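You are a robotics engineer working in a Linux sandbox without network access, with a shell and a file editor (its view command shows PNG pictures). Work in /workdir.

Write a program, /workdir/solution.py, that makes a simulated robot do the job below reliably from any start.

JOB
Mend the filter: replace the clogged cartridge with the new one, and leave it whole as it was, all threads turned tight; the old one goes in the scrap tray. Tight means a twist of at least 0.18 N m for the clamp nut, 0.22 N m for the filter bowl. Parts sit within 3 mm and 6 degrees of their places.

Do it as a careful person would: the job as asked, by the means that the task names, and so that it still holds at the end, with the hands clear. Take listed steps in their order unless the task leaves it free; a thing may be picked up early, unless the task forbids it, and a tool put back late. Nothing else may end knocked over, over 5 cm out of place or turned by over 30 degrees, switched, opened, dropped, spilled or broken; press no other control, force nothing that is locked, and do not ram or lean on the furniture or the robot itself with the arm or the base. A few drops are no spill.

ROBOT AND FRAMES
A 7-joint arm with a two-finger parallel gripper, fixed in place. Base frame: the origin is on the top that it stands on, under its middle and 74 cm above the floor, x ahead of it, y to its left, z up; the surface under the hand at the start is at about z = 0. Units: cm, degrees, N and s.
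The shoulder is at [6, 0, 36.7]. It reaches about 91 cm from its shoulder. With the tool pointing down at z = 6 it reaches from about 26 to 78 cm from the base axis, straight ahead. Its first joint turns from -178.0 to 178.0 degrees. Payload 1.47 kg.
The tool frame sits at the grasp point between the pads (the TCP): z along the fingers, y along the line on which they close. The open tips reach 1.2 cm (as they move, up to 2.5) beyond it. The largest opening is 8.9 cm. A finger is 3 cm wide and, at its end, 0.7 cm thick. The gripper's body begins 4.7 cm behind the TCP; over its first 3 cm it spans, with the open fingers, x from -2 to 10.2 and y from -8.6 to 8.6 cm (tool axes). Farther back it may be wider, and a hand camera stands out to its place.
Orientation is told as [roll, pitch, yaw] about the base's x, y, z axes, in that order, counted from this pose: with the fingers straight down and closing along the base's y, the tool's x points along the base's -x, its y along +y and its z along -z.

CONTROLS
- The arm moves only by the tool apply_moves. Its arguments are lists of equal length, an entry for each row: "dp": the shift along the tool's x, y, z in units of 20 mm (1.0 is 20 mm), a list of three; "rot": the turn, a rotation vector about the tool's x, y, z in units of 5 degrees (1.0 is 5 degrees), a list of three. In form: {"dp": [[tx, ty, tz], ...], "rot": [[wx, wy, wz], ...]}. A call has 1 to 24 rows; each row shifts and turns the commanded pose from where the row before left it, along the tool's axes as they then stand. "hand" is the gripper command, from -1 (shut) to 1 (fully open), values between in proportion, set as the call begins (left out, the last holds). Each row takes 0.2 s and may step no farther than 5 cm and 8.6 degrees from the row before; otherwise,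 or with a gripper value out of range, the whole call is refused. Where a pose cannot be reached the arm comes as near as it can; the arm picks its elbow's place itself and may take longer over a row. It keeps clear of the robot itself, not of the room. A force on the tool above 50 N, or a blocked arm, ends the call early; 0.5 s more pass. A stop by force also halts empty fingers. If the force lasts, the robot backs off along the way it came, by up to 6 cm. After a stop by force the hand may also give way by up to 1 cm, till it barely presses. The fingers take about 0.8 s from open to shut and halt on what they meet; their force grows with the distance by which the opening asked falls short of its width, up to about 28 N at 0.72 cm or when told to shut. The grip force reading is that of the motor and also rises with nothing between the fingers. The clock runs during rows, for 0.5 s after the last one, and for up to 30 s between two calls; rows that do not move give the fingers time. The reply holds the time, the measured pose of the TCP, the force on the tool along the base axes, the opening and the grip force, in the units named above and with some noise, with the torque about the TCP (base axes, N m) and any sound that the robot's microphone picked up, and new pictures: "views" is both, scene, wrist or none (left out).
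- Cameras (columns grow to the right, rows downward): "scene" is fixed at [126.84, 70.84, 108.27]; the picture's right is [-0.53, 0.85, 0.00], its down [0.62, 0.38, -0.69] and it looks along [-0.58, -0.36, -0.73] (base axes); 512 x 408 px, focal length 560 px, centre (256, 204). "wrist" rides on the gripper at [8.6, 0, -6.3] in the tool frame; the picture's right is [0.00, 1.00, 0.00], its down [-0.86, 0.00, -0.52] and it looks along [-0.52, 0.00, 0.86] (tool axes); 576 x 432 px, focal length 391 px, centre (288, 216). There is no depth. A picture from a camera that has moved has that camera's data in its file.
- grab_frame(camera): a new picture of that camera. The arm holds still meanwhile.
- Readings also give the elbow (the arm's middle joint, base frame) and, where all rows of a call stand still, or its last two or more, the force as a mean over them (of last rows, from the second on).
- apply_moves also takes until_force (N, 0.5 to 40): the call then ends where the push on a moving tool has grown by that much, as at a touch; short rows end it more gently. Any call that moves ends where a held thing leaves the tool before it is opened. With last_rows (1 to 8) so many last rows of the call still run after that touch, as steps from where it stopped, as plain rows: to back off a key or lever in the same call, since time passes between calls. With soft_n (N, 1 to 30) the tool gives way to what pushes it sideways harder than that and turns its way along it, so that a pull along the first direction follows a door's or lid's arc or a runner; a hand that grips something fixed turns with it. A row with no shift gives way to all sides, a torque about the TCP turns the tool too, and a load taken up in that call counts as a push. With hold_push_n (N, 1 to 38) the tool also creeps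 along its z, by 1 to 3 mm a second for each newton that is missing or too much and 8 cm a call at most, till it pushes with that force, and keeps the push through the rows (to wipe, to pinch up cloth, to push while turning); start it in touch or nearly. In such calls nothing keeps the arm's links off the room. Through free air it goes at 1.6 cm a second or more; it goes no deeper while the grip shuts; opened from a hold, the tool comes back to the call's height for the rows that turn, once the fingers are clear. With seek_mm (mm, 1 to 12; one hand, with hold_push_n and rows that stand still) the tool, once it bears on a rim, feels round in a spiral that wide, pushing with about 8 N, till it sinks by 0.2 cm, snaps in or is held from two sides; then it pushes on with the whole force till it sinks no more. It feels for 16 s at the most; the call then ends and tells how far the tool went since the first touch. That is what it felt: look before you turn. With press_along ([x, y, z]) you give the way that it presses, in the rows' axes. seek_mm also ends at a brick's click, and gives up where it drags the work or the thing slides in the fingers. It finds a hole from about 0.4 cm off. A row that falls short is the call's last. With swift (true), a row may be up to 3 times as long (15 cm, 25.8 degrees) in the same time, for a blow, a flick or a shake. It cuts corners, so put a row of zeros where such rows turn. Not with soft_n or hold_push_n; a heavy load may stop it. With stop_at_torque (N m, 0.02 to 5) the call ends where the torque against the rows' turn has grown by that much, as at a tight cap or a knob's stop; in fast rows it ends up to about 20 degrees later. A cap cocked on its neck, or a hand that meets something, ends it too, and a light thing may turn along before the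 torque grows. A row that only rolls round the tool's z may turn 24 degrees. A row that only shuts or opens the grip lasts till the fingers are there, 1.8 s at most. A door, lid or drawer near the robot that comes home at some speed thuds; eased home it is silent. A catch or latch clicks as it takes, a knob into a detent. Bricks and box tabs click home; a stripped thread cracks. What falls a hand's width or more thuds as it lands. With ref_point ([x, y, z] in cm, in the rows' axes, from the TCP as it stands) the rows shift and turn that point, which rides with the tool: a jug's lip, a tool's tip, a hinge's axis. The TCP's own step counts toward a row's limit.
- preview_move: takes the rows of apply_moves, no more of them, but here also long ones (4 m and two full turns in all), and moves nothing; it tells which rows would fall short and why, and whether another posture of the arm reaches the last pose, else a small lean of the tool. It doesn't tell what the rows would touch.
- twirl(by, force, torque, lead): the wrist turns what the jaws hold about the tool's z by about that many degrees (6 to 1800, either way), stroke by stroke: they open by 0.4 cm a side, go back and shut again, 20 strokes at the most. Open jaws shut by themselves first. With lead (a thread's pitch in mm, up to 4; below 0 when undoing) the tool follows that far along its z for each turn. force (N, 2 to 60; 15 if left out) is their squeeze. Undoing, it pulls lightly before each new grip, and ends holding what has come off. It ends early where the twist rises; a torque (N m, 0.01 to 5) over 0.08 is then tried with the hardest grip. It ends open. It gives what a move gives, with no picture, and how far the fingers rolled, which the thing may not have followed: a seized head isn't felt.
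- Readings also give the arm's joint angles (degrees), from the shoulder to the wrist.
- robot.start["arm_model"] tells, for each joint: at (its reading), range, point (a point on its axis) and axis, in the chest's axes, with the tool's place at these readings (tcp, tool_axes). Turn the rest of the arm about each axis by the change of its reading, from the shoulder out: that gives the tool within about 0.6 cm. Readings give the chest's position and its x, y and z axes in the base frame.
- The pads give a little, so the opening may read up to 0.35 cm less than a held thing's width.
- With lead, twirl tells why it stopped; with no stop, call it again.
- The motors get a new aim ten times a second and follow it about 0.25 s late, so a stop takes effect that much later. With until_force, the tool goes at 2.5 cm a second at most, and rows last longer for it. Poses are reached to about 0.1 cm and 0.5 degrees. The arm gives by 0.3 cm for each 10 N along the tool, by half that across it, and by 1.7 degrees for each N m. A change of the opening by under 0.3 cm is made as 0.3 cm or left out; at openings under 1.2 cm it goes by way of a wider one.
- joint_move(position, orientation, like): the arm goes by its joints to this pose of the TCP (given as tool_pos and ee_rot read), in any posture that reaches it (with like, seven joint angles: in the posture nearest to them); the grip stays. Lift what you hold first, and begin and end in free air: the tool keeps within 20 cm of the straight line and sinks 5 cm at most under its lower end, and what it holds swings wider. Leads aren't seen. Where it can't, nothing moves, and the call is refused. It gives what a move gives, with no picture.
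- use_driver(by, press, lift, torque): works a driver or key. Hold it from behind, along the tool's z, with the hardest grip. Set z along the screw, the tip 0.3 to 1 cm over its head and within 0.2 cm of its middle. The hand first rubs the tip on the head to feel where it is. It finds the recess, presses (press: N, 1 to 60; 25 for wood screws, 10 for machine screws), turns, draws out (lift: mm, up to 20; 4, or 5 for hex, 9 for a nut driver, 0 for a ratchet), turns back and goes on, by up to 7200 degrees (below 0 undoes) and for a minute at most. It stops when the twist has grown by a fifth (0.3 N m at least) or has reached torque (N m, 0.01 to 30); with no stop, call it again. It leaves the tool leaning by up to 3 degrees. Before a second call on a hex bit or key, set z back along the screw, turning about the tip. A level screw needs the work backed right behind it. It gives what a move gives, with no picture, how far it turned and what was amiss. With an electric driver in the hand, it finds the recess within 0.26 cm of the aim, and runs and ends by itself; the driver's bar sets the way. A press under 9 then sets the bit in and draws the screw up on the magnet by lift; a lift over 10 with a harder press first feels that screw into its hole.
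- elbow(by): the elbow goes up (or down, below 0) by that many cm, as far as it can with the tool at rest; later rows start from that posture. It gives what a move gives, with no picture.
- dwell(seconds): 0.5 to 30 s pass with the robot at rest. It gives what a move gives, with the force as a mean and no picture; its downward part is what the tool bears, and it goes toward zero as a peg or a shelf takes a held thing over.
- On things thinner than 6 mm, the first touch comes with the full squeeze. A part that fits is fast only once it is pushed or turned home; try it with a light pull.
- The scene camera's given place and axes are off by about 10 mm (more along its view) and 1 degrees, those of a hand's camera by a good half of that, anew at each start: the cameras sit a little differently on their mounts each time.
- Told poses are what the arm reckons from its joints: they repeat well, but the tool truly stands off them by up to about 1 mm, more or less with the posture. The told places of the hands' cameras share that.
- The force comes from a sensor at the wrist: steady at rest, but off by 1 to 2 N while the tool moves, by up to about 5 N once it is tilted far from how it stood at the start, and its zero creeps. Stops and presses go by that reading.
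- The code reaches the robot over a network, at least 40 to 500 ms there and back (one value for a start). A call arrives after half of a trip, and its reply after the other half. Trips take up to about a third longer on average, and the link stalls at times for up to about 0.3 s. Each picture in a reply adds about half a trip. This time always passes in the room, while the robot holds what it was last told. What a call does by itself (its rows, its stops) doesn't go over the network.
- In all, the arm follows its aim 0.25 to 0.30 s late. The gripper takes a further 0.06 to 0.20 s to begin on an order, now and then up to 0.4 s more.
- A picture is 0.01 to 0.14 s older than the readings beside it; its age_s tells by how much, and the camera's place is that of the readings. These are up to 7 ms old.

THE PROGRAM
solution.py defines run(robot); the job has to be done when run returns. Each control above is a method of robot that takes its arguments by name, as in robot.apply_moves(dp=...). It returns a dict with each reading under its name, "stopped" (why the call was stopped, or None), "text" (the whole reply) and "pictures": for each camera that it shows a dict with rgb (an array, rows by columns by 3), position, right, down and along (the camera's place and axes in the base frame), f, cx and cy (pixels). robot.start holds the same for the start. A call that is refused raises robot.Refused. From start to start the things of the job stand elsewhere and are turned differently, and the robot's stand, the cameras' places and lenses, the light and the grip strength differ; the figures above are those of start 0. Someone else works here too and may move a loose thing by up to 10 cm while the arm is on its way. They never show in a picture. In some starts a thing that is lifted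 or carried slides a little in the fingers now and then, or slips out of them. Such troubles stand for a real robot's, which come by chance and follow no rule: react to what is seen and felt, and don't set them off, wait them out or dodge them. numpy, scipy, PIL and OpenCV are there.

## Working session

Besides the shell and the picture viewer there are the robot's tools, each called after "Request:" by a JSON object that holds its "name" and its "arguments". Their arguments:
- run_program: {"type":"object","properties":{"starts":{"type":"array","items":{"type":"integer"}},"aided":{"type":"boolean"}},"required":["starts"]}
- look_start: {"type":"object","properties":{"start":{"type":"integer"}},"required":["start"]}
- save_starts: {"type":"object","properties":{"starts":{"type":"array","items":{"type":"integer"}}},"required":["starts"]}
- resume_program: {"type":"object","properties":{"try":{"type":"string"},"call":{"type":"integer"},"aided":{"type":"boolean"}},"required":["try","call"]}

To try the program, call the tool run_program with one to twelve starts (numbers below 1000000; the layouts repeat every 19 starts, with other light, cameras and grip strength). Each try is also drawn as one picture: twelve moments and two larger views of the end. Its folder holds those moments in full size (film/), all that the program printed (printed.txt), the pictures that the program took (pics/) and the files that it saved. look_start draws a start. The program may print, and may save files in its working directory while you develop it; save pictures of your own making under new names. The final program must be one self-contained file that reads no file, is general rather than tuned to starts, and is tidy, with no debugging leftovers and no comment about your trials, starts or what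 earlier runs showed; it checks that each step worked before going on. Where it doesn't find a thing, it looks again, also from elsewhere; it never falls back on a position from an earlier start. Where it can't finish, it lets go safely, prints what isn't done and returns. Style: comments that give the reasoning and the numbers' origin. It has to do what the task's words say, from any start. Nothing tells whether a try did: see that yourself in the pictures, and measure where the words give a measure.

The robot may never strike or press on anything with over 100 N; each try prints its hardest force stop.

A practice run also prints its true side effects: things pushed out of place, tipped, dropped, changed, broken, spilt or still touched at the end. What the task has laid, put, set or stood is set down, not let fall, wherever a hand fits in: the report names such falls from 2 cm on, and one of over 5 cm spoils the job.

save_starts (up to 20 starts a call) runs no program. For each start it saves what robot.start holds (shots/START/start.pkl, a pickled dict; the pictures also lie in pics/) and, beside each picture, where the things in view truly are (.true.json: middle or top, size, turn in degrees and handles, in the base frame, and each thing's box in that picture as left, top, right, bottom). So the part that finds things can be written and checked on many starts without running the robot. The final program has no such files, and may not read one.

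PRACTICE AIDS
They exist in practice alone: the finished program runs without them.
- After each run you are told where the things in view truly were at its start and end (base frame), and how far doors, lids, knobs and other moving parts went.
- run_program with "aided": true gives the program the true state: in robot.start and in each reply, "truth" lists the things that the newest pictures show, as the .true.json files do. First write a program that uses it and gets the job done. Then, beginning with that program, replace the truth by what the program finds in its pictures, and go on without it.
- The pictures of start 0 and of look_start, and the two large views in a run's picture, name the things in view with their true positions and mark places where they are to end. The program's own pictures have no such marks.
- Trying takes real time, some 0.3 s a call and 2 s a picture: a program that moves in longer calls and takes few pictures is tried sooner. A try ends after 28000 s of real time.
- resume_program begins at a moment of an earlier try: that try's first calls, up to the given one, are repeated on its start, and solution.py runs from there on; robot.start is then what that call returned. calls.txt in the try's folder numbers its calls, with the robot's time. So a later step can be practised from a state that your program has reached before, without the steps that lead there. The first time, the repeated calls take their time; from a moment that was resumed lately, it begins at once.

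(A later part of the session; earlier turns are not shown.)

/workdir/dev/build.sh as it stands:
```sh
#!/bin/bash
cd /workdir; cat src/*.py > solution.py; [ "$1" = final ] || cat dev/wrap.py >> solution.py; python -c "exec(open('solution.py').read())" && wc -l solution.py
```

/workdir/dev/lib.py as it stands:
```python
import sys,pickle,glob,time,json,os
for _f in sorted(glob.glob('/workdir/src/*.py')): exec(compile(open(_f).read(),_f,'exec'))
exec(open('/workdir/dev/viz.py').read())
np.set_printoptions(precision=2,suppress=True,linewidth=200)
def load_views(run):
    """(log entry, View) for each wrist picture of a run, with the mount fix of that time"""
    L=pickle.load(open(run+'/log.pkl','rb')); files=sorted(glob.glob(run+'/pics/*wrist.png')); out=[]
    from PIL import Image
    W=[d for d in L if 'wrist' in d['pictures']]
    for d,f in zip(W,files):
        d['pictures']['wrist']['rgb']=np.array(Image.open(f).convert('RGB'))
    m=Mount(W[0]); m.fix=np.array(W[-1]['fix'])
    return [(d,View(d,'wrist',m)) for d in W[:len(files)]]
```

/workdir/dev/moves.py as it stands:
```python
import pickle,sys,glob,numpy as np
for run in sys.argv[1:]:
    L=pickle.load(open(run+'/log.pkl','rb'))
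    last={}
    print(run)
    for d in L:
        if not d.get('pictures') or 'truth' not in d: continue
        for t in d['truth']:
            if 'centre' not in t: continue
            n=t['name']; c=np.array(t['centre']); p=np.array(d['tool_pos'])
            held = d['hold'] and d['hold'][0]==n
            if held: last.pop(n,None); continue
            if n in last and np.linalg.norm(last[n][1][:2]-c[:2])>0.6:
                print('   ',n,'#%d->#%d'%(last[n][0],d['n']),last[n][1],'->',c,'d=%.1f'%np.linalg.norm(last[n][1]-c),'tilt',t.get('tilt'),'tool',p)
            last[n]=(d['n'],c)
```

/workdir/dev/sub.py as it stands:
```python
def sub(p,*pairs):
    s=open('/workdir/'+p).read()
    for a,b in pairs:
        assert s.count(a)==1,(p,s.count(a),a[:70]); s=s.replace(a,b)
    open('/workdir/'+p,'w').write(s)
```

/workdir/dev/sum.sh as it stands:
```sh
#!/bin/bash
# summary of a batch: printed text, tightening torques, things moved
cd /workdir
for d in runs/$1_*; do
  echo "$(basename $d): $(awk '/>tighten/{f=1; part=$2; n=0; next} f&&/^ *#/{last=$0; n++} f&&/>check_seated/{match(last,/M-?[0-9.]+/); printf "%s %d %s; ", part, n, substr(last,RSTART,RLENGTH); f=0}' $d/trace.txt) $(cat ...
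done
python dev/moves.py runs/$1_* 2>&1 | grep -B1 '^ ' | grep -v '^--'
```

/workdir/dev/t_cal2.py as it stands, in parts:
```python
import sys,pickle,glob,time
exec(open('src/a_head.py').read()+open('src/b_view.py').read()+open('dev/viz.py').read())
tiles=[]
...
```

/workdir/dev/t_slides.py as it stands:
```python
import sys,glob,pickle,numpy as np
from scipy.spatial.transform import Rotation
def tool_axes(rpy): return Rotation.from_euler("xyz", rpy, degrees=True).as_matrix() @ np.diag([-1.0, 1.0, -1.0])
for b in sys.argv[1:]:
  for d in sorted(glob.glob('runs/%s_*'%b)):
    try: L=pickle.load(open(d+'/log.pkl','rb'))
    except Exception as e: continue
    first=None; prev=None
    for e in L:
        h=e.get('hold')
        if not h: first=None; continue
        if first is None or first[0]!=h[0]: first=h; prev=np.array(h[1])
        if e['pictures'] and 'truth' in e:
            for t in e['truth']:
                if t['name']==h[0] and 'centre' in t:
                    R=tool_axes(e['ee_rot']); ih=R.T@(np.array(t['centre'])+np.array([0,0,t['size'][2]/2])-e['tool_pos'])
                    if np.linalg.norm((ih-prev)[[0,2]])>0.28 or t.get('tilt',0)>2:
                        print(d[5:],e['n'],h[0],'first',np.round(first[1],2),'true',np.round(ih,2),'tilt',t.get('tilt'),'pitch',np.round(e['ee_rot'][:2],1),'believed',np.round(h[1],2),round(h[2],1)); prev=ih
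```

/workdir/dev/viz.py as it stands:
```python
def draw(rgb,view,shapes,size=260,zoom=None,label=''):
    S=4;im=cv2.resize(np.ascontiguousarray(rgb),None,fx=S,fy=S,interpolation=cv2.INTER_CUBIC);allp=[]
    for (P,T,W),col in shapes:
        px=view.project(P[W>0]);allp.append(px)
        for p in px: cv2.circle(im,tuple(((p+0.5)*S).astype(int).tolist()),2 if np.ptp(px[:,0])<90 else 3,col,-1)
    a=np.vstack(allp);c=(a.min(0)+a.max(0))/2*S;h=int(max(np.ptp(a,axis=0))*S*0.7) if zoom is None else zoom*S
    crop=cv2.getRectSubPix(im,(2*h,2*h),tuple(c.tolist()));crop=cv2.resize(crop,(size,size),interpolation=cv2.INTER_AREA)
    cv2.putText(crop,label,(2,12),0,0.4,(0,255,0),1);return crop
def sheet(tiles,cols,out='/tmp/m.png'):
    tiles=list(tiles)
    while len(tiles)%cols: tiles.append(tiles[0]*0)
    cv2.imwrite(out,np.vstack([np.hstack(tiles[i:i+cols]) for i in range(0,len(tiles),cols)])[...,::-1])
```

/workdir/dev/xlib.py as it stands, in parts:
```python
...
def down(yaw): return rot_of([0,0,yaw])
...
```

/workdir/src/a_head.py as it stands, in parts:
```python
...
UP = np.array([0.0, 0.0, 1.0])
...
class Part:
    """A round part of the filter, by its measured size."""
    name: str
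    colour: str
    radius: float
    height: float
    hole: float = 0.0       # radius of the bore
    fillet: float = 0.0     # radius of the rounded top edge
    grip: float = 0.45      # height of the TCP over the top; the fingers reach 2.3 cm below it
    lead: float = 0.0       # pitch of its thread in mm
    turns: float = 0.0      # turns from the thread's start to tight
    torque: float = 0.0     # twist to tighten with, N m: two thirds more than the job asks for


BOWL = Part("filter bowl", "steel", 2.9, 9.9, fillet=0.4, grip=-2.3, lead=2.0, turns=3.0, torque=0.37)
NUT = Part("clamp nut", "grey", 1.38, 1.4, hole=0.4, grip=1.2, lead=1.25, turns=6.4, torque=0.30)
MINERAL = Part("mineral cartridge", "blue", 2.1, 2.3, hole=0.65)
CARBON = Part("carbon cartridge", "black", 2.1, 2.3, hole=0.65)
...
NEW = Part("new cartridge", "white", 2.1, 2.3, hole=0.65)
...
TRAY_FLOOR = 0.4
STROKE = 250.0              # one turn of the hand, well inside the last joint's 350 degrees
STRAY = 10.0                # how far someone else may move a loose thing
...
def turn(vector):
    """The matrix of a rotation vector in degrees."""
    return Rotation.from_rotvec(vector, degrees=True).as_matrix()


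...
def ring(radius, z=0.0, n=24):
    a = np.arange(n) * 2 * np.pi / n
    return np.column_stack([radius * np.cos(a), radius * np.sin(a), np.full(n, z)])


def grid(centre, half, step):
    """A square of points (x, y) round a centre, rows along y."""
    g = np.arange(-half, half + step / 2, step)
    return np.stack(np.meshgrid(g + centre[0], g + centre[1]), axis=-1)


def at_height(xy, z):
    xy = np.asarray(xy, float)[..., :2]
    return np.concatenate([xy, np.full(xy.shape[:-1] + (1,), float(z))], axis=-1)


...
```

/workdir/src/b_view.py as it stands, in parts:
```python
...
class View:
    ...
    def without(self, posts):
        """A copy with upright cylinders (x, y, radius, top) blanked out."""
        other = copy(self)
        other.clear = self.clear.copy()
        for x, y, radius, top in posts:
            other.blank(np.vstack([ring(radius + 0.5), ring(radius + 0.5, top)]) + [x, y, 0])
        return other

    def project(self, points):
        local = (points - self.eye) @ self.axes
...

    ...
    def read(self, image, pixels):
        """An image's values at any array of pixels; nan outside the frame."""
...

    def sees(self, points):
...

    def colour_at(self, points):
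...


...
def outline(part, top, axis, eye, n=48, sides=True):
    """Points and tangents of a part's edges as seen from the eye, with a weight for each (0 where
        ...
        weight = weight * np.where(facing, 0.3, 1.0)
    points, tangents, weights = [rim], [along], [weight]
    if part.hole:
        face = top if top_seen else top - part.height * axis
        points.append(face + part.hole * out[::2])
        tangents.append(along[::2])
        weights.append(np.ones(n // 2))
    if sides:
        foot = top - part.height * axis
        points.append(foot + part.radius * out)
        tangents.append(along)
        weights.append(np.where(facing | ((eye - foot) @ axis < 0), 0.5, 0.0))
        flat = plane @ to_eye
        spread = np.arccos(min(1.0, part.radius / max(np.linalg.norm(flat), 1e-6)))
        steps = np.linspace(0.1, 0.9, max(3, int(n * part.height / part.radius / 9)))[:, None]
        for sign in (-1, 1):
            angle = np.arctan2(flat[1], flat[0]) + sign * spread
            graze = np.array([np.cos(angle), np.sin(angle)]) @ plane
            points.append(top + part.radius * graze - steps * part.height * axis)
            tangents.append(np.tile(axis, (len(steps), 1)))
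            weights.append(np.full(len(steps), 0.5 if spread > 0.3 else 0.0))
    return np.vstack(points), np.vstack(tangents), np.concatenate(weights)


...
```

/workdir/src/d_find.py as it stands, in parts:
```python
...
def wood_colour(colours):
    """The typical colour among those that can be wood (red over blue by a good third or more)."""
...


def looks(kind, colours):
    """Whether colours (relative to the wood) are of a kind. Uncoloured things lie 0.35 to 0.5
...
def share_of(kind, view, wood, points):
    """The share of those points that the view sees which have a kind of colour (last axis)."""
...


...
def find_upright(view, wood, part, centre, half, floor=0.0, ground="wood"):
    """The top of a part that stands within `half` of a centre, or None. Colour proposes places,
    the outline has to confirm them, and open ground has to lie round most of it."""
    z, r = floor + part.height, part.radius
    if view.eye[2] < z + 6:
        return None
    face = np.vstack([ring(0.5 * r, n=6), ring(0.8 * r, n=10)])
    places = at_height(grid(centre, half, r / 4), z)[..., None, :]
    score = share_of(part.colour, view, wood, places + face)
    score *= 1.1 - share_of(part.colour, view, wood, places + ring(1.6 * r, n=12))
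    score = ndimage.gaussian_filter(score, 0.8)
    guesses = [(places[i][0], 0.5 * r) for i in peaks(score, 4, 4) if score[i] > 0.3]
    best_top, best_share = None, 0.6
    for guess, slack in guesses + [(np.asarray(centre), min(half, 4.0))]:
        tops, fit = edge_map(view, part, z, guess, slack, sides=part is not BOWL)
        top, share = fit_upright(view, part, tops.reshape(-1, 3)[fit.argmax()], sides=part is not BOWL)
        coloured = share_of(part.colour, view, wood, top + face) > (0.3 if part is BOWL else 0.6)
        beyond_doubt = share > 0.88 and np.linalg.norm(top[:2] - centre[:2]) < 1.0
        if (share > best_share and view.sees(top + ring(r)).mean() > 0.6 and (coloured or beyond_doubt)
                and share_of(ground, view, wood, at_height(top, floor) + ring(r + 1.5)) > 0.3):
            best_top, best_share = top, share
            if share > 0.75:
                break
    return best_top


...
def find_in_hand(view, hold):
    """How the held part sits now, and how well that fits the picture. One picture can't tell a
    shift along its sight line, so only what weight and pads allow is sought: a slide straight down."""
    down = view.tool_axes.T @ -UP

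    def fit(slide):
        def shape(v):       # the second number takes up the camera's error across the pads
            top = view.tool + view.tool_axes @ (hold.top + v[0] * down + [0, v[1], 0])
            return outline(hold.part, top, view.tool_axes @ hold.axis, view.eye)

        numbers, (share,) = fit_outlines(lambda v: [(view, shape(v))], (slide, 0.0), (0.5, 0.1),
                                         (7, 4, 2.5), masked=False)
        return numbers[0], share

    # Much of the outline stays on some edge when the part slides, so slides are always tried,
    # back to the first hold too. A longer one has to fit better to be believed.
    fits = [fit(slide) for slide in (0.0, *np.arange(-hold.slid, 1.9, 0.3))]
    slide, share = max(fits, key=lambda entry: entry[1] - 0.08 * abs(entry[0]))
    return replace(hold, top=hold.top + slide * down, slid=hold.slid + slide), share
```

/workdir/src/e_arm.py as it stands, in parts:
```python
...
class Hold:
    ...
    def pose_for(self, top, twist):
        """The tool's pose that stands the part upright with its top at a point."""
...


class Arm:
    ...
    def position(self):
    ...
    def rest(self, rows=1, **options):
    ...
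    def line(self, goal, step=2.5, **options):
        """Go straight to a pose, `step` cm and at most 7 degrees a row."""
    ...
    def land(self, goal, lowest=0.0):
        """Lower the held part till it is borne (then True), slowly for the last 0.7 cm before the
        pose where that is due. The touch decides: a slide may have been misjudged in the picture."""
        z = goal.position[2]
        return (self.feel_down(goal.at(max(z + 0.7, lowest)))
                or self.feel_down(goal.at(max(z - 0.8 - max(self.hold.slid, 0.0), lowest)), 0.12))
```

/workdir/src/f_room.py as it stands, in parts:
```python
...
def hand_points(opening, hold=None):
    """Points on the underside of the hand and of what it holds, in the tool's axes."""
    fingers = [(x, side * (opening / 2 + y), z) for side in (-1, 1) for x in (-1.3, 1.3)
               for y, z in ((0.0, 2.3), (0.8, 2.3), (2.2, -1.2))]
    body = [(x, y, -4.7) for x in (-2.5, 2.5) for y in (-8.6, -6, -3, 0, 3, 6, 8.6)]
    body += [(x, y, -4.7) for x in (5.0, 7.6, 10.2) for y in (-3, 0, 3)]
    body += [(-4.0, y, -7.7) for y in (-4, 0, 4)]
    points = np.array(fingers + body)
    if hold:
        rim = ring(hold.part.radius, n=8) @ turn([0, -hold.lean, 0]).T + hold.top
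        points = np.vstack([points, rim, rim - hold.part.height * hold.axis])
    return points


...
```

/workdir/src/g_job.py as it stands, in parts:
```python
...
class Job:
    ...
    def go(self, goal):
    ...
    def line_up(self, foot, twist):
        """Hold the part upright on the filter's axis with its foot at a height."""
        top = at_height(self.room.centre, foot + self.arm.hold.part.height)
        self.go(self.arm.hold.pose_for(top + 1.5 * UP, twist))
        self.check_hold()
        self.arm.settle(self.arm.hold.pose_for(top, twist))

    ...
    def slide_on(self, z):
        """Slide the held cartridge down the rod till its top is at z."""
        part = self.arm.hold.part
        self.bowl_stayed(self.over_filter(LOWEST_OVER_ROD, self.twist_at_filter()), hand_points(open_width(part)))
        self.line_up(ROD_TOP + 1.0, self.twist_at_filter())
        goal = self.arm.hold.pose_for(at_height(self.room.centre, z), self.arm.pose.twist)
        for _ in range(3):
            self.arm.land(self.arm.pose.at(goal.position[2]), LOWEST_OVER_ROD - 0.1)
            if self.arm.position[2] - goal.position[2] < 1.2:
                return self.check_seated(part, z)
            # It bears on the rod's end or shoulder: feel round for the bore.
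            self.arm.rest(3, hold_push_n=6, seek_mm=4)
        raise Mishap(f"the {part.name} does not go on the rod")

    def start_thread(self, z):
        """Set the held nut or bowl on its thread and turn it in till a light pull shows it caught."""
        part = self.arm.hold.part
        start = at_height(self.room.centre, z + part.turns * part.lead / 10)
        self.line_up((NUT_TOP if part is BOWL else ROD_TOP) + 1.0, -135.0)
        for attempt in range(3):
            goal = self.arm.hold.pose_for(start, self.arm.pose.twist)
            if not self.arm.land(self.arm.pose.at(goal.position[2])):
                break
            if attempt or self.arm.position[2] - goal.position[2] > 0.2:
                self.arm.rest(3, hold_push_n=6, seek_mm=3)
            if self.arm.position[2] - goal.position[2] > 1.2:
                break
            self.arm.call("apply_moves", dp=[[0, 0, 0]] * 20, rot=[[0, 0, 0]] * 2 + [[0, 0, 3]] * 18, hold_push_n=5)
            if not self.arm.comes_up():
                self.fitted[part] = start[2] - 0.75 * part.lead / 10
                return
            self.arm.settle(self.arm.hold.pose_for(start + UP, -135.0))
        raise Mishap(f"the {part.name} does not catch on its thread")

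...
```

View /tmp/a.png

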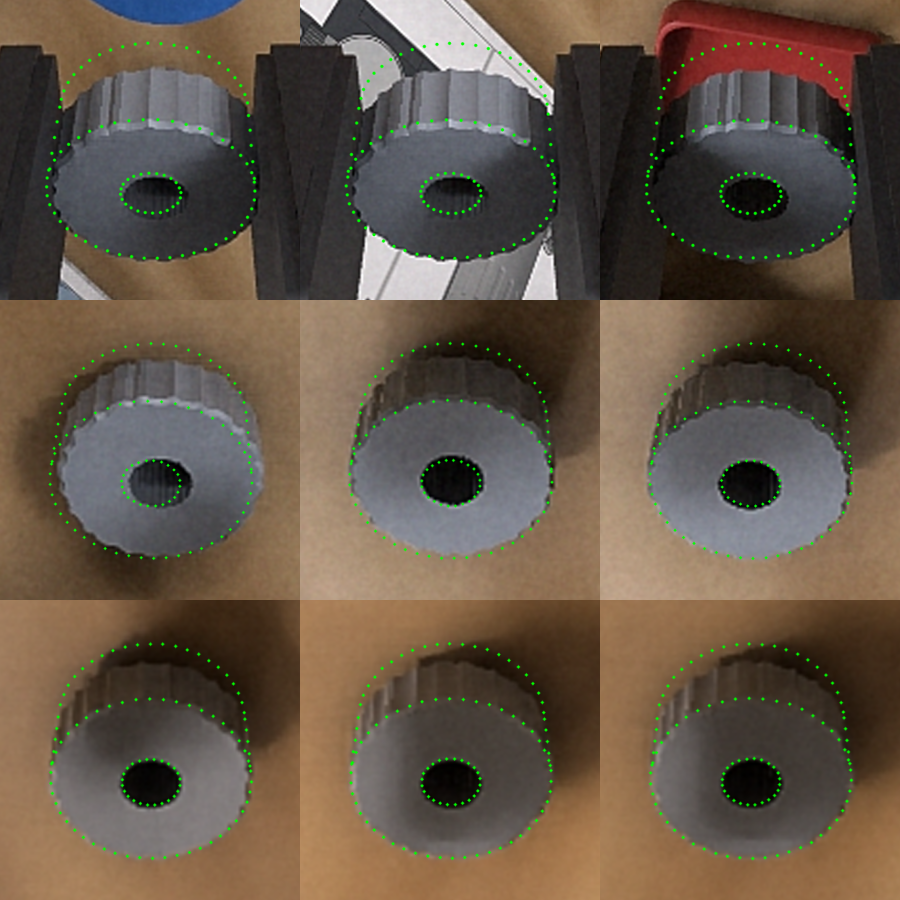

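```bash
cd /workdir && cat > /tmp/e3.py <<'EOF'
exec(open('dev/sub.py').read())
sub('src/a_head.py',
("""    grip: float = 0.45 ""","""    collar: float = 0.0     # height of a narrower foot, which is hidden from above
    grip: float = 0.45 """),
("hole=0.4, grip=1.2,","hole=0.4, collar=0.45, grip=1.2,"),
("""STROKE = 250.0 ""","""FINGERTIP = 2.3             # how far the half-shut fingers reach past the TCP
STROKE = 250.0 """),
("; the fingers reach 2.3 cm below it"," when it is gripped"))
sub('src/b_view.py',
("""        foot = top - part.height * axis
""","""        length = part.height - part.collar
        foot = top - length * axis
"""),
("max(3, int(n * part.height / part.radius / 9))","max(3, int(n * length / part.radius / 9))"),
("graze - steps * part.height * axis","graze - steps * length * axis"))
sub('src/d_find.py',
("""    # Much of the outline stays on some edge when the part slides, so slides are always tried,
    # back to the first hold too. A longer one has to fit better to be believed.
    fits = [fit(slide) for slide in (0.0, *np.arange(-hold.slid, 1.9, 0.3))]
    slide, share = max(fits, key=lambda entry: entry[1] - 0.08 * abs(entry[0]))
""","""    # Much of the outline stays on some edge when the part slides, so all slides are always tried,
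    # from a little behind the first hold to the fingertips. One has to fit better to be believed.
    fits = [fit(slide) for slide in (0.0, *np.arange(-hold.slid - 0.6, FINGERTIP - hold.top[2], 0.3))]
    slide, share = max(fits, key=lambda entry: entry[1] - 0.08 * min(abs(entry[0]), 1.5))
"""),
("so only what weight and pads allow is sought: a slide straight down.","so only a slide up or down between the pads is sought."))
sub('src/f_room.py',
("((0.0, 2.3), (0.8, 2.3), (2.2, -1.2))","((0.0, FINGERTIP), (0.8, FINGERTIP), (2.2, -1.2))"),
("""        rim = ring(hold.part.radius, n=8) @ turn([0, -hold.lean, 0]).T + hold.top
        points = np.vstack([points, rim, rim - hold.part.height * hold.axis])
""","""        # A deeply held part can slide farther than the 2.5 cm that every way leaves under it.
        spare = max(FINGERTIP - hold.top[2] - 2.5, 0.0)
        rim = ring(hold.part.radius, n=8) @ turn([0, -hold.lean, 0]).T + hold.top
        points = np.vstack([points, rim, rim - (hold.part.height + spare) * hold.axis])
"""))
sub('src/e_arm.py',
("z - 0.8 - max(self.hold.slid, 0.0), lowest)), 0.12))\n","""z - 1.2 - max(self.hold.slid, 0.0), lowest)), 0.12))

    def seek(self, mm):
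        \"\"\"Feel round for the way down. That tilts the hand, so it is set upright again: where the
        held part sank, or else where it was.\"\"\"
        before = self.pose
        self.rest(3, hold_push_n=6, seek_mm=mm)
        sank = before.position[2] - self.position[2] > 0.15
        self.line(replace(before, position=self.position) if sank else before)
"""))
sub('src/g_job.py',
("""            # It bears on the rod's end or shoulder: feel round for the bore.
            self.arm.rest(3, hold_push_n=6, seek_mm=4)
""","""            self.arm.seek(4)        # it bears on the rod's end or shoulder
"""),
("""            if attempt or self.arm.position[2] - goal.position[2] > 0.2:
                self.arm.rest(3, hold_push_n=6, seek_mm=3)
""","""            # A nut on the rod's end stands 0.35 cm too high. The bowl's height in the fingers isn't
            # known that well, but its wide mouth seldom needs the help.
            if attempt or (part is NUT and self.arm.position[2] - goal.position[2] > 0.2):
                self.arm.seek(3)
"""),
("self.go(self.arm.hold.pose_for(top + 1.5 * UP, twist))","self.go(self.arm.hold.pose_for(top + 2.0 * UP, twist))"))
EOF
python /tmp/e3.py && dev/build.sh && (python dev/t_inhand.py 024 > /tmp/ih.txt 2>&1 &)
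```

```text
1544 solution.py
```

Request:
{"name": "run_program", "arguments": {"starts": [52,53,60,61,62,63,64,65,66,67,68,69], "aided": true}}

```text
start 52: the program ran to its end; ended at 929 s after 424 calls; force stops 0; side effects: none; picture: runs/025_start52/film.png
truly, at the start (base frame, cm): new cartridge middle [24.0, 33.7, 1.2], turned 99.0 degrees; filter bowl middle [14.5, 40.0, 8.4], turned 90.0 degrees; scrap top [24.3, 68.5, 0.4], turned 61.0 degrees; leaflet middle [-13.1, 52.4, 13.3], turned 87.0 degrees
truly, at the end (base frame, cm): filter bowl middle [14.5, 40.0, 8.4], turned 176.0 degrees; clogged cartridge middle [23.9, 66.7, 1.6], turned 88.0 degrees; scrap top [24.3, 68.5, 0.4], turned 61.0 degrees; leaflet middle [-13.1, 52.4, 13.3], turned 87.0 degrees; scrap tray middle [24.3, 68.5, 1.1], turned 61.0 degrees

start 53: the program ran to its end; ended at 1039 s after 463 calls; force stops 0; side effects: none; picture: runs/025_start53/film.png
truly, at the start (base frame, cm): new cartridge middle [11.0, -57.1, 1.2], turned 119.0 degrees; filter bowl middle [19.5, -50.0, 8.4], turned 90.0 degrees; scrap top [15.4, -17.5, 0.4], turned 115.0 degrees; scrap tray middle [15.4, -17.5, 1.1], turned 115.0 degrees; leaflet middle [-7.9, -39.8, 13.3], turned 81.0 degrees
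truly, at the end (base frame, cm): filter bowl middle [19.5, -50.0, 8.4], turned 177.0 degrees; clogged cartridge middle [16.4, -19.4, 1.6], turned 118.0 degrees; scrap top [15.4, -17.5, 0.4], turned 115.0 degrees; leaflet middle [-7.9, -39.8, 13.3], turned 81.0 degrees; scrap tray middle [15.4, -17.5, 1.1], turned 115.0 degrees
Trying again: the mineral cartridge slipped out of the fingers
Trying again: the mineral cartridge slipped out of the fingers

start 60: the program ran to its end; ended at 907 s after 391 calls; force stops 0; side effects: none; picture: runs/025_start60/film.png
truly, at the start (base frame, cm): new cartridge middle [69.2, 22.5, 1.2], turned 72.0 degrees; filter bowl middle [55.0, 29.5, 8.4], turned 180.0 degrees; scrap top [22.5, 18.6, 0.4], turned -147.0 degrees; leaflet middle [63.8, 3.1, 13.3], turned -173.0 degrees
truly, at the end (base frame, cm): filter bowl middle [55.0, 29.5, 8.4], turned -93.0 degrees; clogged cartridge middle [22.4, 18.3, 1.6], turned -162.0 degrees; scrap top [22.5, 18.6, 0.4], turned -147.0 degrees; leaflet middle [63.8, 3.1, 13.3], turned -173.0 degrees

start 61: the program ran to its end; ended at 862 s after 384 calls; force stops 0; side effects: none; picture: runs/025_start61/film.png
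truly, at the start (base frame, cm): new cartridge middle [59.3, 33.5, 1.2], turned 149.0 degrees; filter bowl middle [50.0, 29.5, 8.4], turned 180.0 degrees; scrap top [27.7, 27.8, 0.4], turned 146.0 degrees; leaflet middle [62.9, 4.4, 13.3], turned -160.0 degrees
truly, at the end (base frame, cm): filter bowl middle [50.0, 29.5, 8.4], turned -91.0 degrees; clogged cartridge middle [27.5, 27.7, 1.6], turned -87.0 degrees; scrap top [27.7, 27.8, 0.4], turned 146.0 degrees; leaflet middle [62.9, 4.4, 13.3], turned -160.0 degrees; scrap tray middle [27.7, 27.8, 1.1], turned 146.0 degrees

start 62: the program ran to its end; ended at 975 s after 425 calls; force stops 0; side effects: none; picture: runs/025_start62/film.png
truly, at the start (base frame, cm): new cartridge middle [50.3, 32.9, 1.2], turned -139.0 degrees; filter bowl middle [50.0, 19.5, 8.4], turned 180.0 degrees; scrap top [31.6, 22.1, 0.4], turned 149.0 degrees; scrap tray middle [31.6, 22.1, 1.1], turned 149.0 degrees; leaflet middle [50.1, -1.8, 13.3], turned 166.0 degrees
truly, at the end (base frame, cm): filter bowl middle [50.0, 19.5, 8.4], turned -94.0 degrees; clogged cartridge middle [31.5, 22.2, 1.6], turned -163.0 degrees; scrap top [31.6, 22.1, 0.4], turned 149.0 degrees; leaflet middle [50.1, -1.8, 13.3], turned 166.0 degrees; scrap tray middle [31.6, 22.1, 1.1], turned 149.0 degrees

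start 63: the program ran to its end; ended at 913 s after 385 calls; force stops 0; side effects: none; picture: runs/025_start63/film.png
truly, at the start (base frame, cm): new cartridge middle [65.1, -15.3, 1.2], turned 66.0 degrees; filter bowl middle [52.7, -10.9, 8.4], turned 135.0 degrees; scrap top [29.5, 14.6, 0.4], turned 138.0 degrees; scrap tray middle [29.5, 14.6, 1.1], turned 138.0 degrees
truly, at the end (base frame, cm): filter bowl middle [52.7, -10.9, 8.4], turned -123.0 degrees; clogged cartridge middle [29.4, 14.7, 1.6], turned 135.0 degrees; scrap top [29.5, 14.6, 0.4], turned 138.0 degrees; leaflet middle [41.2, -40.2, 13.3], turned 122.0 degrees

start 64: the program ran to its end; ended at 1056 s after 440 calls; force stops 0; side effects: none; picture: runs/025_start64/film.png
truly, at the start (base frame, cm): new cartridge middle [32.3, -77.7, 1.2], turned -98.0 degrees; filter bowl middle [19.5, -50.0, 8.4], turned 90.0 degrees; scrap top [8.9, -23.6, 0.4], turned 86.0 degrees; leaflet middle [-8.5, -62.6, 13.3], turned 93.0 degrees; scrap tray middle [8.9, -23.6, 1.1], turned 86.0 degrees
truly, at the end (base frame, cm): filter bowl middle [19.5, -50.0, 8.4], turned 176.0 degrees; clogged cartridge middle [8.9, -23.5, 1.6], turned 82.0 degrees; scrap top [8.9, -23.6, 0.4], turned 86.0 degrees; leaflet middle [-8.5, -62.6, 13.3], turned 93.0 degrees; scrap tray middle [8.9, -23.6, 1.1], turned 86.0 degrees

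start 65: the program ran to its end; ended at 847 s after 383 calls; force stops 0; side effects: none; picture: runs/025_start65/film.png
truly, at the start (base frame, cm): new cartridge middle [64.4, 34.3, 1.2], turned -83.0 degrees; filter bowl middle [55.0, 24.5, 8.4], turned 180.0 degrees; scrap top [20.8, 25.5, 0.4], turned 149.0 degrees; scrap tray middle [20.8, 25.5, 1.1], turned 149.0 degrees
truly, at the end (base frame, cm): filter bowl middle [55.0, 24.5, 8.4], turned -93.0 degrees; clogged cartridge middle [20.8, 25.5, 1.6], turned -153.0 degrees; scrap top [20.8, 25.5, 0.4], turned 149.0 degrees; leaflet middle [57.6, -6.2, 13.3], turned 177.0 degrees

start 66: the program ran to its end; ended at 875 s after 408 calls; force stops 0; side effects: none; picture: runs/025_start66/film.png
truly, at the start (base frame, cm): new cartridge middle [53.7, 44.1, 1.2], turned 158.0 degrees; filter bowl middle [50.0, 29.5, 8.4], turned 180.0 degrees; scrap top [28.0, 17.5, 0.4], turned -164.0 degrees; leaflet middle [56.6, -4.7, 13.3], turned 172.0 degrees; scrap tray middle [28.0, 17.5, 1.1], turned -164.0 degrees
truly, at the end (base frame, cm): filter bowl middle [50.0, 29.5, 8.4], turned -92.0 degrees; clogged cartridge middle [28.0, 17.5, 1.6], turned -160.0 degrees; scrap top [28.0, 17.5, 0.4], turned -164.0 degrees; scrap tray middle [28.0, 17.5, 1.1], turned -164.0 degrees; leaflet middle [56.6, -4.7, 13.3], turned 172.0 degrees

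start 67: the program ran to its end; ended at 944 s after 445 calls; force stops 0; side effects: none; picture: runs/025_start67/film.png
truly, at the start (base frame, cm): new cartridge middle [62.2, 34.7, 1.2], turned 7.0 degrees; filter bowl middle [50.0, 24.5, 8.4], turned 180.0 degrees; scrap top [31.5, 16.8, 0.4], turned -166.0 degrees; leaflet middle [43.0, -9.5, 13.3], turned -165.0 degrees; scrap tray middle [31.5, 16.8, 1.1], turned -166.0 degrees
truly, at the end (base frame, cm): filter bowl middle [50.0, 24.5, 8.4], turned -91.0 degrees; clogged cartridge middle [31.5, 16.7, 1.6], turned -171.0 degrees; scrap top [31.5, 16.8, 0.4], turned -166.0 degrees; scrap tray middle [31.5, 16.8, 1.1], turned -166.0 degrees; leaflet middle [43.0, -9.5, 13.3], turned -165.0 degrees
Trying again: the carbon cartridge slipped out of the fingers

start 68: the program ran to its end; ended at 967 s after 426 calls; force stops 0; side effects: none; picture: runs/025_start68/film.png
truly, at the start (base frame, cm): new cartridge middle [52.0, 5.3, 1.2], turned -48.0 degrees; filter bowl middle [55.0, -9.5, 8.4], turned 0.0 degrees; scrap top [73.3, -1.5, 0.4], turned 0.0 degrees; leaflet middle [68.2, 26.0, 13.3], turned 1.0 degrees
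truly, at the end (base frame, cm): filter bowl middle [55.0, -9.5, 8.4], turned 84.0 degrees; clogged cartridge middle [73.5, -1.5, 1.6], turned -5.0 degrees; scrap top [73.3, -1.5, 0.4], turned 0.0 degrees; scrap tray middle [73.3, -1.5, 1.1], turned 0.0 degrees; leaflet middle [68.2, 26.0, 13.3], turned 1.0 degrees
Trying again: the carbon cartridge slipped out of the fingers

start 69: the program ran to its end; ended at 1011 s after 403 calls; force stops 0; side effects: none; picture: runs/025_start69/film.png
truly, at the start (base frame, cm): new cartridge middle [43.5, 58.2, 1.2], turned 56.0 degrees; filter bowl middle [25.1, 52.7, 8.4], turned -135.0 degrees; scrap top [6.9, 45.2, 0.4], turned -102.0 degrees; leaflet middle [46.9, 25.7, 13.3], turned -125.0 degrees
truly, at the end (base frame, cm): filter bowl middle [25.1, 52.7, 8.4], turned -49.0 degrees; clogged cartridge middle [6.9, 45.2, 1.6], turned -117.0 degrees; scrap top [6.9, 45.2, 0.4], turned -102.0 degrees; scrap tray middle [6.9, 45.2, 1.1], turned -102.0 degrees; leaflet middle [46.9, 25.7, 13.3], turned -125.0 degrees
```

```bash
cd /workdir && cat /tmp/ih.txt; dev/sum.sh 025 | cut -c1-200; python dev/t_slides.py 024 025 | cut -c1-130
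```

```text
024_start41 55 filter bo back 0.0 err 0.34 lean 0.0 share 0.56 z 12.5
024_start41 57 filter bo back 0.5 err 0.36 lean 0.0 share 0.59 z 23.3
024_start41 377 filter bo back 0.8 err 0.40 lean 0.0 share 0.63 z 22.9
024_start50 63 filter bo back 0.8 err -1.23 lean 0.0 share 0.69 z 12.0
024_start52 58 filter bo back 0.4 err -0.41 lean 0.0 share 0.82 z 12.5
024_start52 60 filter bo back 0.0 err -0.31 lean 0.0 share 0.88 z 23.3
024_start52 63 filter bo back 0.0 err -0.65 lean 0.0 share 0.63 z 12.3
024_start52 63 filter bo back 1.0 err -0.86 lean 0.0 share 0.64 z 12.3
024_start52 209 carbon ca back 0.9 err 1.82 lean 0.0 share 0.77 z 9.4
024_start55 55 filter bo back 0.6 err 0.36 lean 0.0 share 0.53 z 12.4
024_start55 57 filter bo back 0.0 err 0.62 lean 0.0 share 0.50 z 23.2
024_start55 57 filter bo back 1.0 err -0.97 lean 0.0 share 0.38 z 23.2
024_start55 59 filter bo back 0.6 err 0.35 lean 0.0 share 0.53 z 12.2
024_start55 361 filter bo back 0.0 err 0.32 lean 0.0 share 0.57 z 22.8
024_start55 361 filter bo back 0.5 err 0.36 lean 0.0 share 0.59 z 22.8
('filter bowl', False) 52 [0.   0.03 0.   0.74] [0.   0.22 0.   0.1 ]
('filter bowl', True) 52 [-0.   -0.04  0.    0.74] [0.   0.31 0.   0.11]
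('clamp nut', False) 56 [0.   0.01 0.   0.83] [0.   0.07 0.   0.07]
('clamp nut', True) 56 [0.   0.01 0.   0.83] [0.   0.06 0.   0.07]
('mineral cartridge', False) 50 [0.   0.01 0.   0.81] [0.   0.06 0.   0.1 ]
('mineral cartridge', True) 50 [-0.    0.01  0.    0.81] [0.   0.06 0.   0.11]
('carbon cartridge', False) 55 [0.  0.  0.  0.8] [0.   0.06 0.   0.11]
('carbon cartridge', True) 55 [0.   0.03 0.   0.81] [0.   0.25 0.   0.11]
('clogged cartridge', False) 56 [0.   0.03 0.   0.82] [0.   0.07 0.   0.09]
('clogged cartridge', True) 56 [-0.    0.03  0.    0.83] [0.   0.07 0.   0.09]
('new cartridge', False) 12 [0.   0.   0.   0.82] [0.   0.04 0.   0.08]
('new cartridge', True) 12 [-0.   -0.    0.    0.82] [0.   0.04 0.   0.09]
025_start52: nut 3 M0.33; bowl 5 M0.42;   0 thuds
025_start53: nut 4 M0.33; bowl 4 M0.37;  Trying again: the mineral cartridge slipped out of the fingers|Trying again: the mineral cartridge slipped out of the fingers| 1 thuds
025_start60: nut 4 M0.30; bowl 2 M0.37;   0 thuds
025_start61: nut 2 M0.34; bowl 4 M0.36;   0 thuds
025_start62: nut 3 M0.34; bowl 2 M0.39;   0 thuds
025_start63: nut 4 M0.30; bowl 3 M0.38;   0 thuds
025_start64: nut 2 M0.34; bowl 4 M0.38;   0 thuds
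025_start65: nut 3 M0.33; bowl 2 M0.36;   0 thuds
025_start66: nut 2 M0.31; bowl 2 M0.36;   0 thuds
025_start67: nut 13 M0.39; bowl 2 M0.41;  Trying again: the carbon cartridge slipped out of the fingers| 1 thuds
025_start68: nut 7 M0.31; bowl 5 M0.39;  Trying again: the carbon cartridge slipped out of the fingers| 1 thuds
025_start69: nut 2 M0.35; bowl 5 M0.35;   0 thuds
runs/025_start53
    carbon cartridge #281->#284 [ 12.6 -37.    1.2] -> [ 12.7 -29.2   1.2] d=7.8 tilt 0 tool [ 12.65 -36.97   7.29]
    mineral cartridge #324->#342 [ 18.  -63.5   1.2] -> [ 19.2 -68.5   1.2] d=5.1 tilt 0 tool [ 19.4  -50.    37.02]
runs/025_start68
    new cartridge #247->#250 [52.   5.3  1.2] -> [52.9 12.4  1.2] d=7.2 tilt 0 tool [52.06  5.23  7.3 ]
024_start52 149 clamp nut first [-0.02  0.    1.23] true [ 0.11 -0.07  0.74] tilt 0 pitch [-0.2  0.2] believed [-0.02  0.    1.23]
024_start52 407 filter bowl first [ 0.01 -0.   -2.4 ] true [ 0.07 -0.05 -0.26] tilt 1 pitch [-0.1  0.2] believed [ 0.01 -0.   -2.4
024_start53 160 mineral cartridge first [-0.02 -0.    0.47] true [-0.07  0.    0.99] tilt 0 pitch [-0.2  0.3] believed [-0.02 -0. 
024_start53 187 carbon cartridge first [-0.04 -0.    0.39] true [-0.01  0.04  0.89] tilt 0 pitch [-0.1 -0.3] believed [-0.04 -0.  
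024_start53 303 mineral cartridge first [-0.04  0.    0.36] true [-0.15  0.03  0.66] tilt 0 pitch [0.1 0. ] believed [-0.04  0.   
024_start53 327 clamp nut first [ 0.   -0.    1.22] true [-0.08  0.04  0.68] tilt 0 pitch [-0.1 -0.2] believed [ 0.   -0.    1.22]
024_start58 399 filter bowl first [ 0.04  0.   -2.19] true [-0.1  -0.04 -1.89] tilt 0 pitch [-0.1  0.2] believed [ 0.04  0.   -2.1
025_start53 157 mineral cartridge first [0.02 0.   0.45] true [ 0.   -0.01  1.27] tilt 1 pitch [ 0.  -0.2] believed [0.02 0.   0.4
025_start53 208 carbon cartridge first [ 0.04 -0.    0.48] true [ 0.09 -0.03  0.78] tilt 1 pitch [ 0.  -0.3] believed [ 0.04 -0.  
025_start53 384 clamp nut first [ 0.02 -0.    1.22] true [-0.05  0.04  0.84] tilt 0 pitch [-0.1 -0.1] believed [ 0.02 -0.    1.22]
025_start61 362 filter bowl first [-0.04  0.   -2.31] true [ 0.06 -0.01 -0.06] tilt 1 pitch [-0.1  0. ] believed [-0.04  0.   -2.3
025_start67 65 filter bowl first [ 0.06 -0.   -2.31] true [-0.06  0.13 -1.44] tilt 0 pitch [0.2 0.3] believed [ 0.06 -0.   -2.69] 
025_start67 422 filter bowl first [-0.05 -0.   -2.3 ] true [ 0.08 -0.03 -1.73] tilt 0 pitch [ 0.  -0.2] believed [-0.05 -0.   -2.3
```

```bash
cd /workdir && cat > dev/t_slips.py <<'EOF'
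import re,sys,glob,pickle,numpy as np
np.set_printoptions(precision=1,suppress=True,linewidth=220)
for d in sum((sorted(glob.glob('runs/%s_*'%k)) for k in sys.argv[1:]),[]):
    G=pickle.load(open(d+'/log.pkl','rb')); c=[t['centre'] for g in G[:20] for t in g.get('truth',[]) if t['name']=='filter bowl']
    if not c: continue
    c=np.array(c[0][:2]); t0=None
    for i,g in enumerate(G):
        h=g.get('hold')
        if h and not G[i-1].get('hold'): t0=g['time']
        if h and 'gripper_width' in g and g['gripper_width']<2 and 'hand' not in g['kw']:
            nxt=[(e['n'],t) for e in G[i:] for t in e.get('truth',[]) if t['name']==h[0] and e['pictures']]
            n,t=nxt[0] if nxt else (0,{'centre':[0,0,0]})
            print(d[5:],g['n'],h[0],'held %.0fs'%(g['time']-t0),'from',np.array(G[i-1]['tool_pos'])-[*c,0],'at',np.array(g['tool_pos'])-[*c,0],'ends',np.array(t['centre'])-[*c,0],'tilt',t.get('tilt'),'seen at',n)
EOF
python dev/t_slips.py 021 022 023 024 025; n=$(grep -n "slipped" runs/025_start53/trace.txt | tail -1 | cut -d: -f1); sed -n "$((n-8)),$((n+42))p" runs/025_start53/trace.txt | cut -c1-120
```

```text
021_start12 285 carbon cartridge held 2s from [ 4.5 13.2  5.7] at [ 3.3  9.4 17.7] ends [ 3.  10.3  1.2] tilt 0 seen at 290
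022_start15 174 mineral cartridge held 11s from [ -2.  -14.1   6.4] at [ -1.9 -14.2   4.8] ends [ -5.3 -14.8   1.2] tilt 0 seen at 179
022_start3 275 carbon cartridge held 2s from [ 3.  11.9  5.7] at [ 2.   6.5 18.6] ends [ 0.9 10.3  1.2] tilt 0 seen at 280
023_start49 185 carbon cartridge held 10s from [ 6.1 16.5  7.3] at [ 6.  16.5  7.3] ends [ 6.1 17.4  1.2] tilt 0 seen at 185
023_start49 300 mineral cartridge held 5s from [-13.1  17.6   5.7] at [-2.7  5.7 18.6] ends [-4.6  7.9  1.2] tilt 0 seen at 305
025_start53 163 mineral cartridge held 12s from [ -1.4 -14.    6.6] at [ -1.5 -14.1   4.7] ends [ -4.2 -14.5   1.2] tilt 0 seen at 168
025_start53 327 mineral cartridge held 2s from [ -1.6 -13.4   5.7] at [-0.3 -2.1 18.4] ends [ -0.3 -18.5   1.2] tilt 0 seen at 342
025_start67 200 carbon cartridge held 18s from [ 16.2 -11.6  25. ] at [ -4.5 -13.3   7.7] ends [ -2.8 -12.3   1.2] tilt 0 seen at 205
025_start68 189 carbon cartridge held 6s from [ 0.   0.  18.4] at [  4.6 -10.5  13.1] ends [ 3.2 -9.3  1.2] tilt 0 seen at 194
    >shut_on  mineral [17.96 -63.55 2.30]
      #325 3 hand=-1.00 t621 p[17.92 -63.52 2.71] r[0.10 -0.20] J7 -11 w4.10 g28 F[-0.20 -0.20 1.00] M0.01  
    #326 3  t622 p[17.92 -63.44 5.67] r[0.10 -0.30] J7 -11 w4.10 g28 F[0.30 -0.10 0.40] M0.00  
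>slide_on  11.30
  >bowl_stayed  P([19.43 -50.02 8.10] 30 0) [..38]
  >line_up  13.45 30.00
    #327 9  t625 p[19.24 -52.12 18.42] r[-0.30 0.30] J7 14 w0.00 g17 F[-0.10 -0.30 0.40] M0.00 STOP stopped in row 9: th
    !! line_up Mishap('the mineral cartridge slipped out of the fingers')
  !! slide_on Mishap('the mineral cartridge slipped out of the fingers')
>recover  mineral 11.30
  #328 3 hand=0.60 t627 p[19.27 -52.13 18.44] r[-0.30 0.20] J7 14 w7.03 g0 F[0.00 -0.10 0.40] M0.00  
  #329 2  t628 p[19.25 -52.07 20.38] r[-0.30 0.20] J7 15 w7.03 g0 F[0.00 -0.10 0.30] M0.00  
  >bowl_stayed  P([19.43 -50.02 8.10] 30 0) [..38]
  #330 2  t629 p[19.41 -50.04 18.10] r[0.30 0.30] J7 20 w7.03 g0 F[0.10 -0.40 0.20] M0.01  
  #331 1 views=wrist t630 p[19.40 -50.03 18.07] r[0.30 0.30] J7 20 w7.03 g0 F[0.10 -0.30 0.10] M0.00  
     T new c[19.40 -50.00 5.60] tilt 0 z[4.40 6.70] inhand [-0.09 -0.05 11.32]
     T carbon c[19.50 -50.00 7.90] tilt 0 z[6.70 9.00] inhand [-0.10 -0.14 9.02]
  =find_on_rod(mineral) None
  =find_on_rod(mineral) None
  =find_on_rod(mineral) None
  =find_on_rod(mineral) None
  =find_on_rod(mineral) None
  =find_on_rod(mineral) None
  =find_on_rod(mineral) None
>pick  mineral
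  #332 3 hand=0.60 t632 p[19.40 -50.03 18.08] r[0.30 0.30] J7 20 w7.03 g0 F[0.00 -0.30 0.10] M0.00  
  >locate  mineral
    #333 1  t632 p[19.31 -52.11 17.18] r[-0.10 -0.10] J7 18 w7.03 g0 F[-0.10 -0.50 0.40] M0.00  
    #334 1 views=wrist t633 p[19.31 -52.12 17.17] r[-0.10 0.00] J7 18 w7.03 g0 F[0.00 -0.30 0.40] M0.00  
       T new c[19.40 -50.00 5.60] tilt 0 z[4.40 6.70] inhand [-2.07 0.50 10.42]
       T carbon c[19.50 -50.00 7.90] tilt 0 z[6.70 9.00] inhand [-2.09 0.40 8.12]
    =find_upright(mineral) None
    >search  mineral
      #335 7  t636 p[19.38 -50.10 37.10] r[0.00 0.00] J7 -3 w7.03 g0 F[0.10 -0.20 0.90] M0.00  
      #336 1 views=wrist t637 p[19.41 -50.15 37.12] r[0.00 -0.10] J7 -3 w7.03 g0 F[0.10 0.00 0.60] M0.00  
         T new c[19.40 -50.00 5.60] tilt 0 z[4.40 6.70] inhand [-0.09 -0.03 30.37]
         T carbon c[19.50 -50.00 7.90] tilt 0 z[6.70 9.00] inhand [-0.07 -0.13 28.07]
      =find_upright(mineral) [-2.24 -55.99 2.30]
    #337 16  t641 p[-2.29 -55.97 17.29] r[-0.20 -0.10] J7 -86 w7.03 g0 F[-0.20 -0.10 -0.20] M0.00  
    #338 1 views=wrist t642 p[-2.24 -55.95 17.30] r[-0.10 -0.10] J7 -86 w7.03 g0 F[-0.20 -0.20 0.40] M0.00  
    =find_upright(mineral) None
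    >search  mineral
      #339 16  t646 p[19.37 -49.97 37.01] r[0.10 0.00] J7 -3 w7.03 g0 F[0.50 0.20 0.60] M0.00  
      #340 1 views=wrist t647 p[19.39 -49.99 36.96] r[0.10 -0.10] J7 -3 w7.03 g0 F[0.20 -0.20 0.40] M0.00  
         T new c[19.40 -50.00 5.60] tilt 0 z[4.40 6.70] inhand [0.06 -0.06 30.21]
         T carbon c[19.50 -50.00 7.90] tilt 0 z[6.70 9.00] inhand [0.09 -0.15 27.91]
      =find_upright(mineral) None
      #341 18  t652 p[19.39 -50.00 37.01] r[-0.30 -0.10] J7 115 w7.03 g0 F[0.10 -0.10 0.50] M0.00  
      #342 1 views=wrist t653 p[19.40 -50.00 37.02] r[-0.30 -0.10] J7 115 w7.03 g0 F[0.10 -0.20 0.40] M0.00  
         T new c[19.40 -50.00 5.60] tilt 0 z[4.40 6.70] inhand [0.05 0.16 30.27]
         T carbon c[19.50 -50.00 7.90] tilt 0 z[6.70 9.00] inhand [-0.05 0.17 27.97]
```

```bash
cd /workdir && cat > /tmp/t5.py <<'EOF'
exec(open('/workdir/dev/lib.py').read())
ims=[]
for d,v in load_views('runs/025_start53'):
    if d['n'] in (336,338):
        im=d['pictures']['wrist']['rgb'].copy()
        P,T,W=outline(MINERAL,np.array([-2.24,-55.99,2.3]),UP,v.eye)
        for q,ww in zip(v.project(P),W):
            if ww>0: cv2.circle(im,tuple(int(round(a)) for a in q),0,(0,255,0),-1)
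        ims.append(im)
sheet(ims,2,'/tmp/a.png')
EOF
python /tmp/t5.py
```

```text
(no output)
```

View /tmp/a.png

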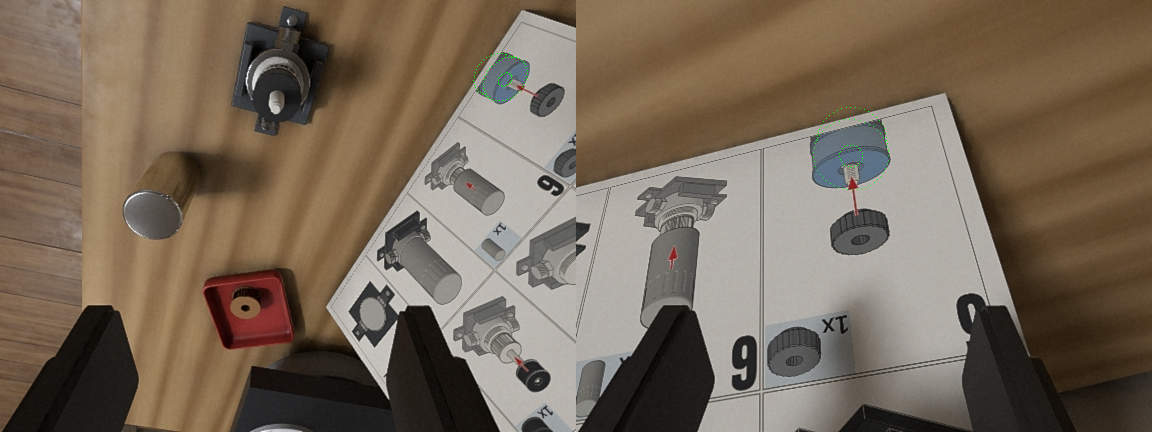

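```bash
cd /workdir && cat > /tmp/t6.py <<'EOF'
exec(open('/workdir/dev/lib.py').read())
import re
P={'new':NEW,'carbon':CARBON,'mineral':MINERAL,'nut':NUT,'bowl':BOWL}
R={}
for run in sorted(glob.glob('runs/025_*'))+sorted(glob.glob('runs/024_*'))[:8]:
    L=open(run+'/trace.txt').read().split('\n'); want={}; n=0
    for i,l in enumerate(L):
        m=re.match(r'\s*#(\d+)',l)
        if m: n=int(m[1])
        m=re.match(r'\s*=find_upright\((\w+)\) \[(.*)\]',l)
        if m and m[1] in P and n>30: want[n]=(P[m[1]],np.array(m[2].split(),float))
    V=load_views(run)
    c=np.array(re.findall(r'=cal True .* c\[(.*?)\]','\n'.join(L))[-1].split(),float)
    wood=wood_colour(np.array([v.colour_at(at_height(grid(c,14,1),0)) for d,v in V[2:7]]))
    for d,v in V:
        if d['n'] in want:
            part,top=want[d['n']]
            w=v.without([(*top[:2],part.radius,top[2])])
            pts=np.vstack([ring(part.radius+1.5),ring(part.radius+2.5)])+at_height(top,0)
            s=w.sees(pts); ok=looks('wood',w.colour_at(pts)-wood)&s
            R.setdefault(part.name,[]).append((ok.sum()/max(s.sum(),1),s.mean(),run[5:],d['n']))
for k,v in R.items():
    v.sort(); print(k,len(v),[('%.2f %.2f %s %d'%x) for x in v[:6]])
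EOF
python /tmp/t6.py
```

```text
filter bowl 155 ['0.74 0.71 025_start60 302', '0.76 0.71 024_start41 310', '1.00 0.58 025_start69 360', '1.00 0.60 024_start50 360', '1.00 0.60 024_start55 66', '1.00 0.60 024_start55 348']
clamp nut 84 ['1.00 0.79 025_start66 156', '1.00 0.81 024_start50 153', '1.00 0.81 025_start60 153', '1.00 0.83 024_start41 156', '1.00 0.83 024_start46 150', '1.00 0.83 024_start51 179']
mineral cartridge 88 ['0.43 0.88 025_start53 336', '1.00 0.73 024_start50 176', '1.00 0.73 024_start51 202', '1.00 0.73 024_start52 191', '1.00 0.73 025_start62 184', '1.00 0.73 025_start63 172']
carbon cartridge 87 ['0.89 0.75 024_start53 196', '0.89 0.75 024_start53 267', '0.92 0.75 024_start53 269', '0.95 0.77 024_start55 248', '0.95 0.79 024_start55 250', '0.95 0.85 025_start53 286']
new cartridge 63 ['0.78 0.75 024_start50 232', '0.86 0.77 024_start50 234', '0.90 0.88 025_start68 252', '0.91 0.71 025_start53 256', '0.91 0.73 025_start53 258', '0.92 0.75 024_start53 240']
```

```bash
cd /workdir && cat > /tmp/e4.py <<'EOF'
exec(open('dev/sub.py').read())
sub('src/d_find.py',
("""the outline has to confirm them, and open ground has to lie round most of it.\"\"\"""",
"""the outline has to confirm them, and open ground has to lie round most of it: that rules out
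    the parts drawn on the leaflet.\"\"\""""),
("""        if (share > best_share and view.sees(top + ring(r)).mean() > 0.6 and (coloured or beyond_doubt)
                and share_of(ground, view, wood, at_height(top, floor) + ring(r + 1.5)) > 0.3):
""","""        around = share_of(ground, view.without([(*top[:2], r, z)]), wood, at_height(top, floor) + ring(r + 1.5))
        if (share > best_share and view.sees(top + ring(r)).mean() > 0.6
                and (coloured and around > 0.6 or beyond_doubt and around > 0.3)):
"""))
EOF
python /tmp/e4.py && dev/build.sh && cat > /tmp/t7.py <<'EOF'
exec(open('/workdir/dev/lib.py').read())
import re
out=[]
for run in sorted(glob.glob('runs/025_*'))+sorted(glob.glob('runs/024_*'))[:8]:
    L=open(run+'/trace.txt').read().split('\n'); want={}; n=0
    for i,l in enumerate(L):
        m=re.match(r'\s*#(\d+)',l)
        if m: n=int(m[1])
        m=re.match(r'\s*=find_upright\(clogged\) \[(.*)\]',l)
        if m: want[n]=np.array(m[1].split(),float)
    V=load_views(run)
    c=np.array(re.findall(r'=cal True .* c\[(.*?)\]','\n'.join(L))[-1].split(),float)
    wood=wood_colour(np.array([v.colour_at(at_height(grid(c,14,1),0)) for d,v in V[2:7]]))
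    for d,v in V:
        if d['n'] in want:
            top=want[d['n']]
            out.append(share_of('red',v.without([(*top[:2],2.1,top[2])]),wood,at_height(top,0.4)+ring(3.6)))
print(np.array(out))
EOF
python /tmp/t7.py
```

```text
1546 solution.py
[1. 1. 1. 1. 1. 1. 1. 1. 1. 1. 1. 1. 1. 1. 1. 1. 1. 1. 1. 1.]
```

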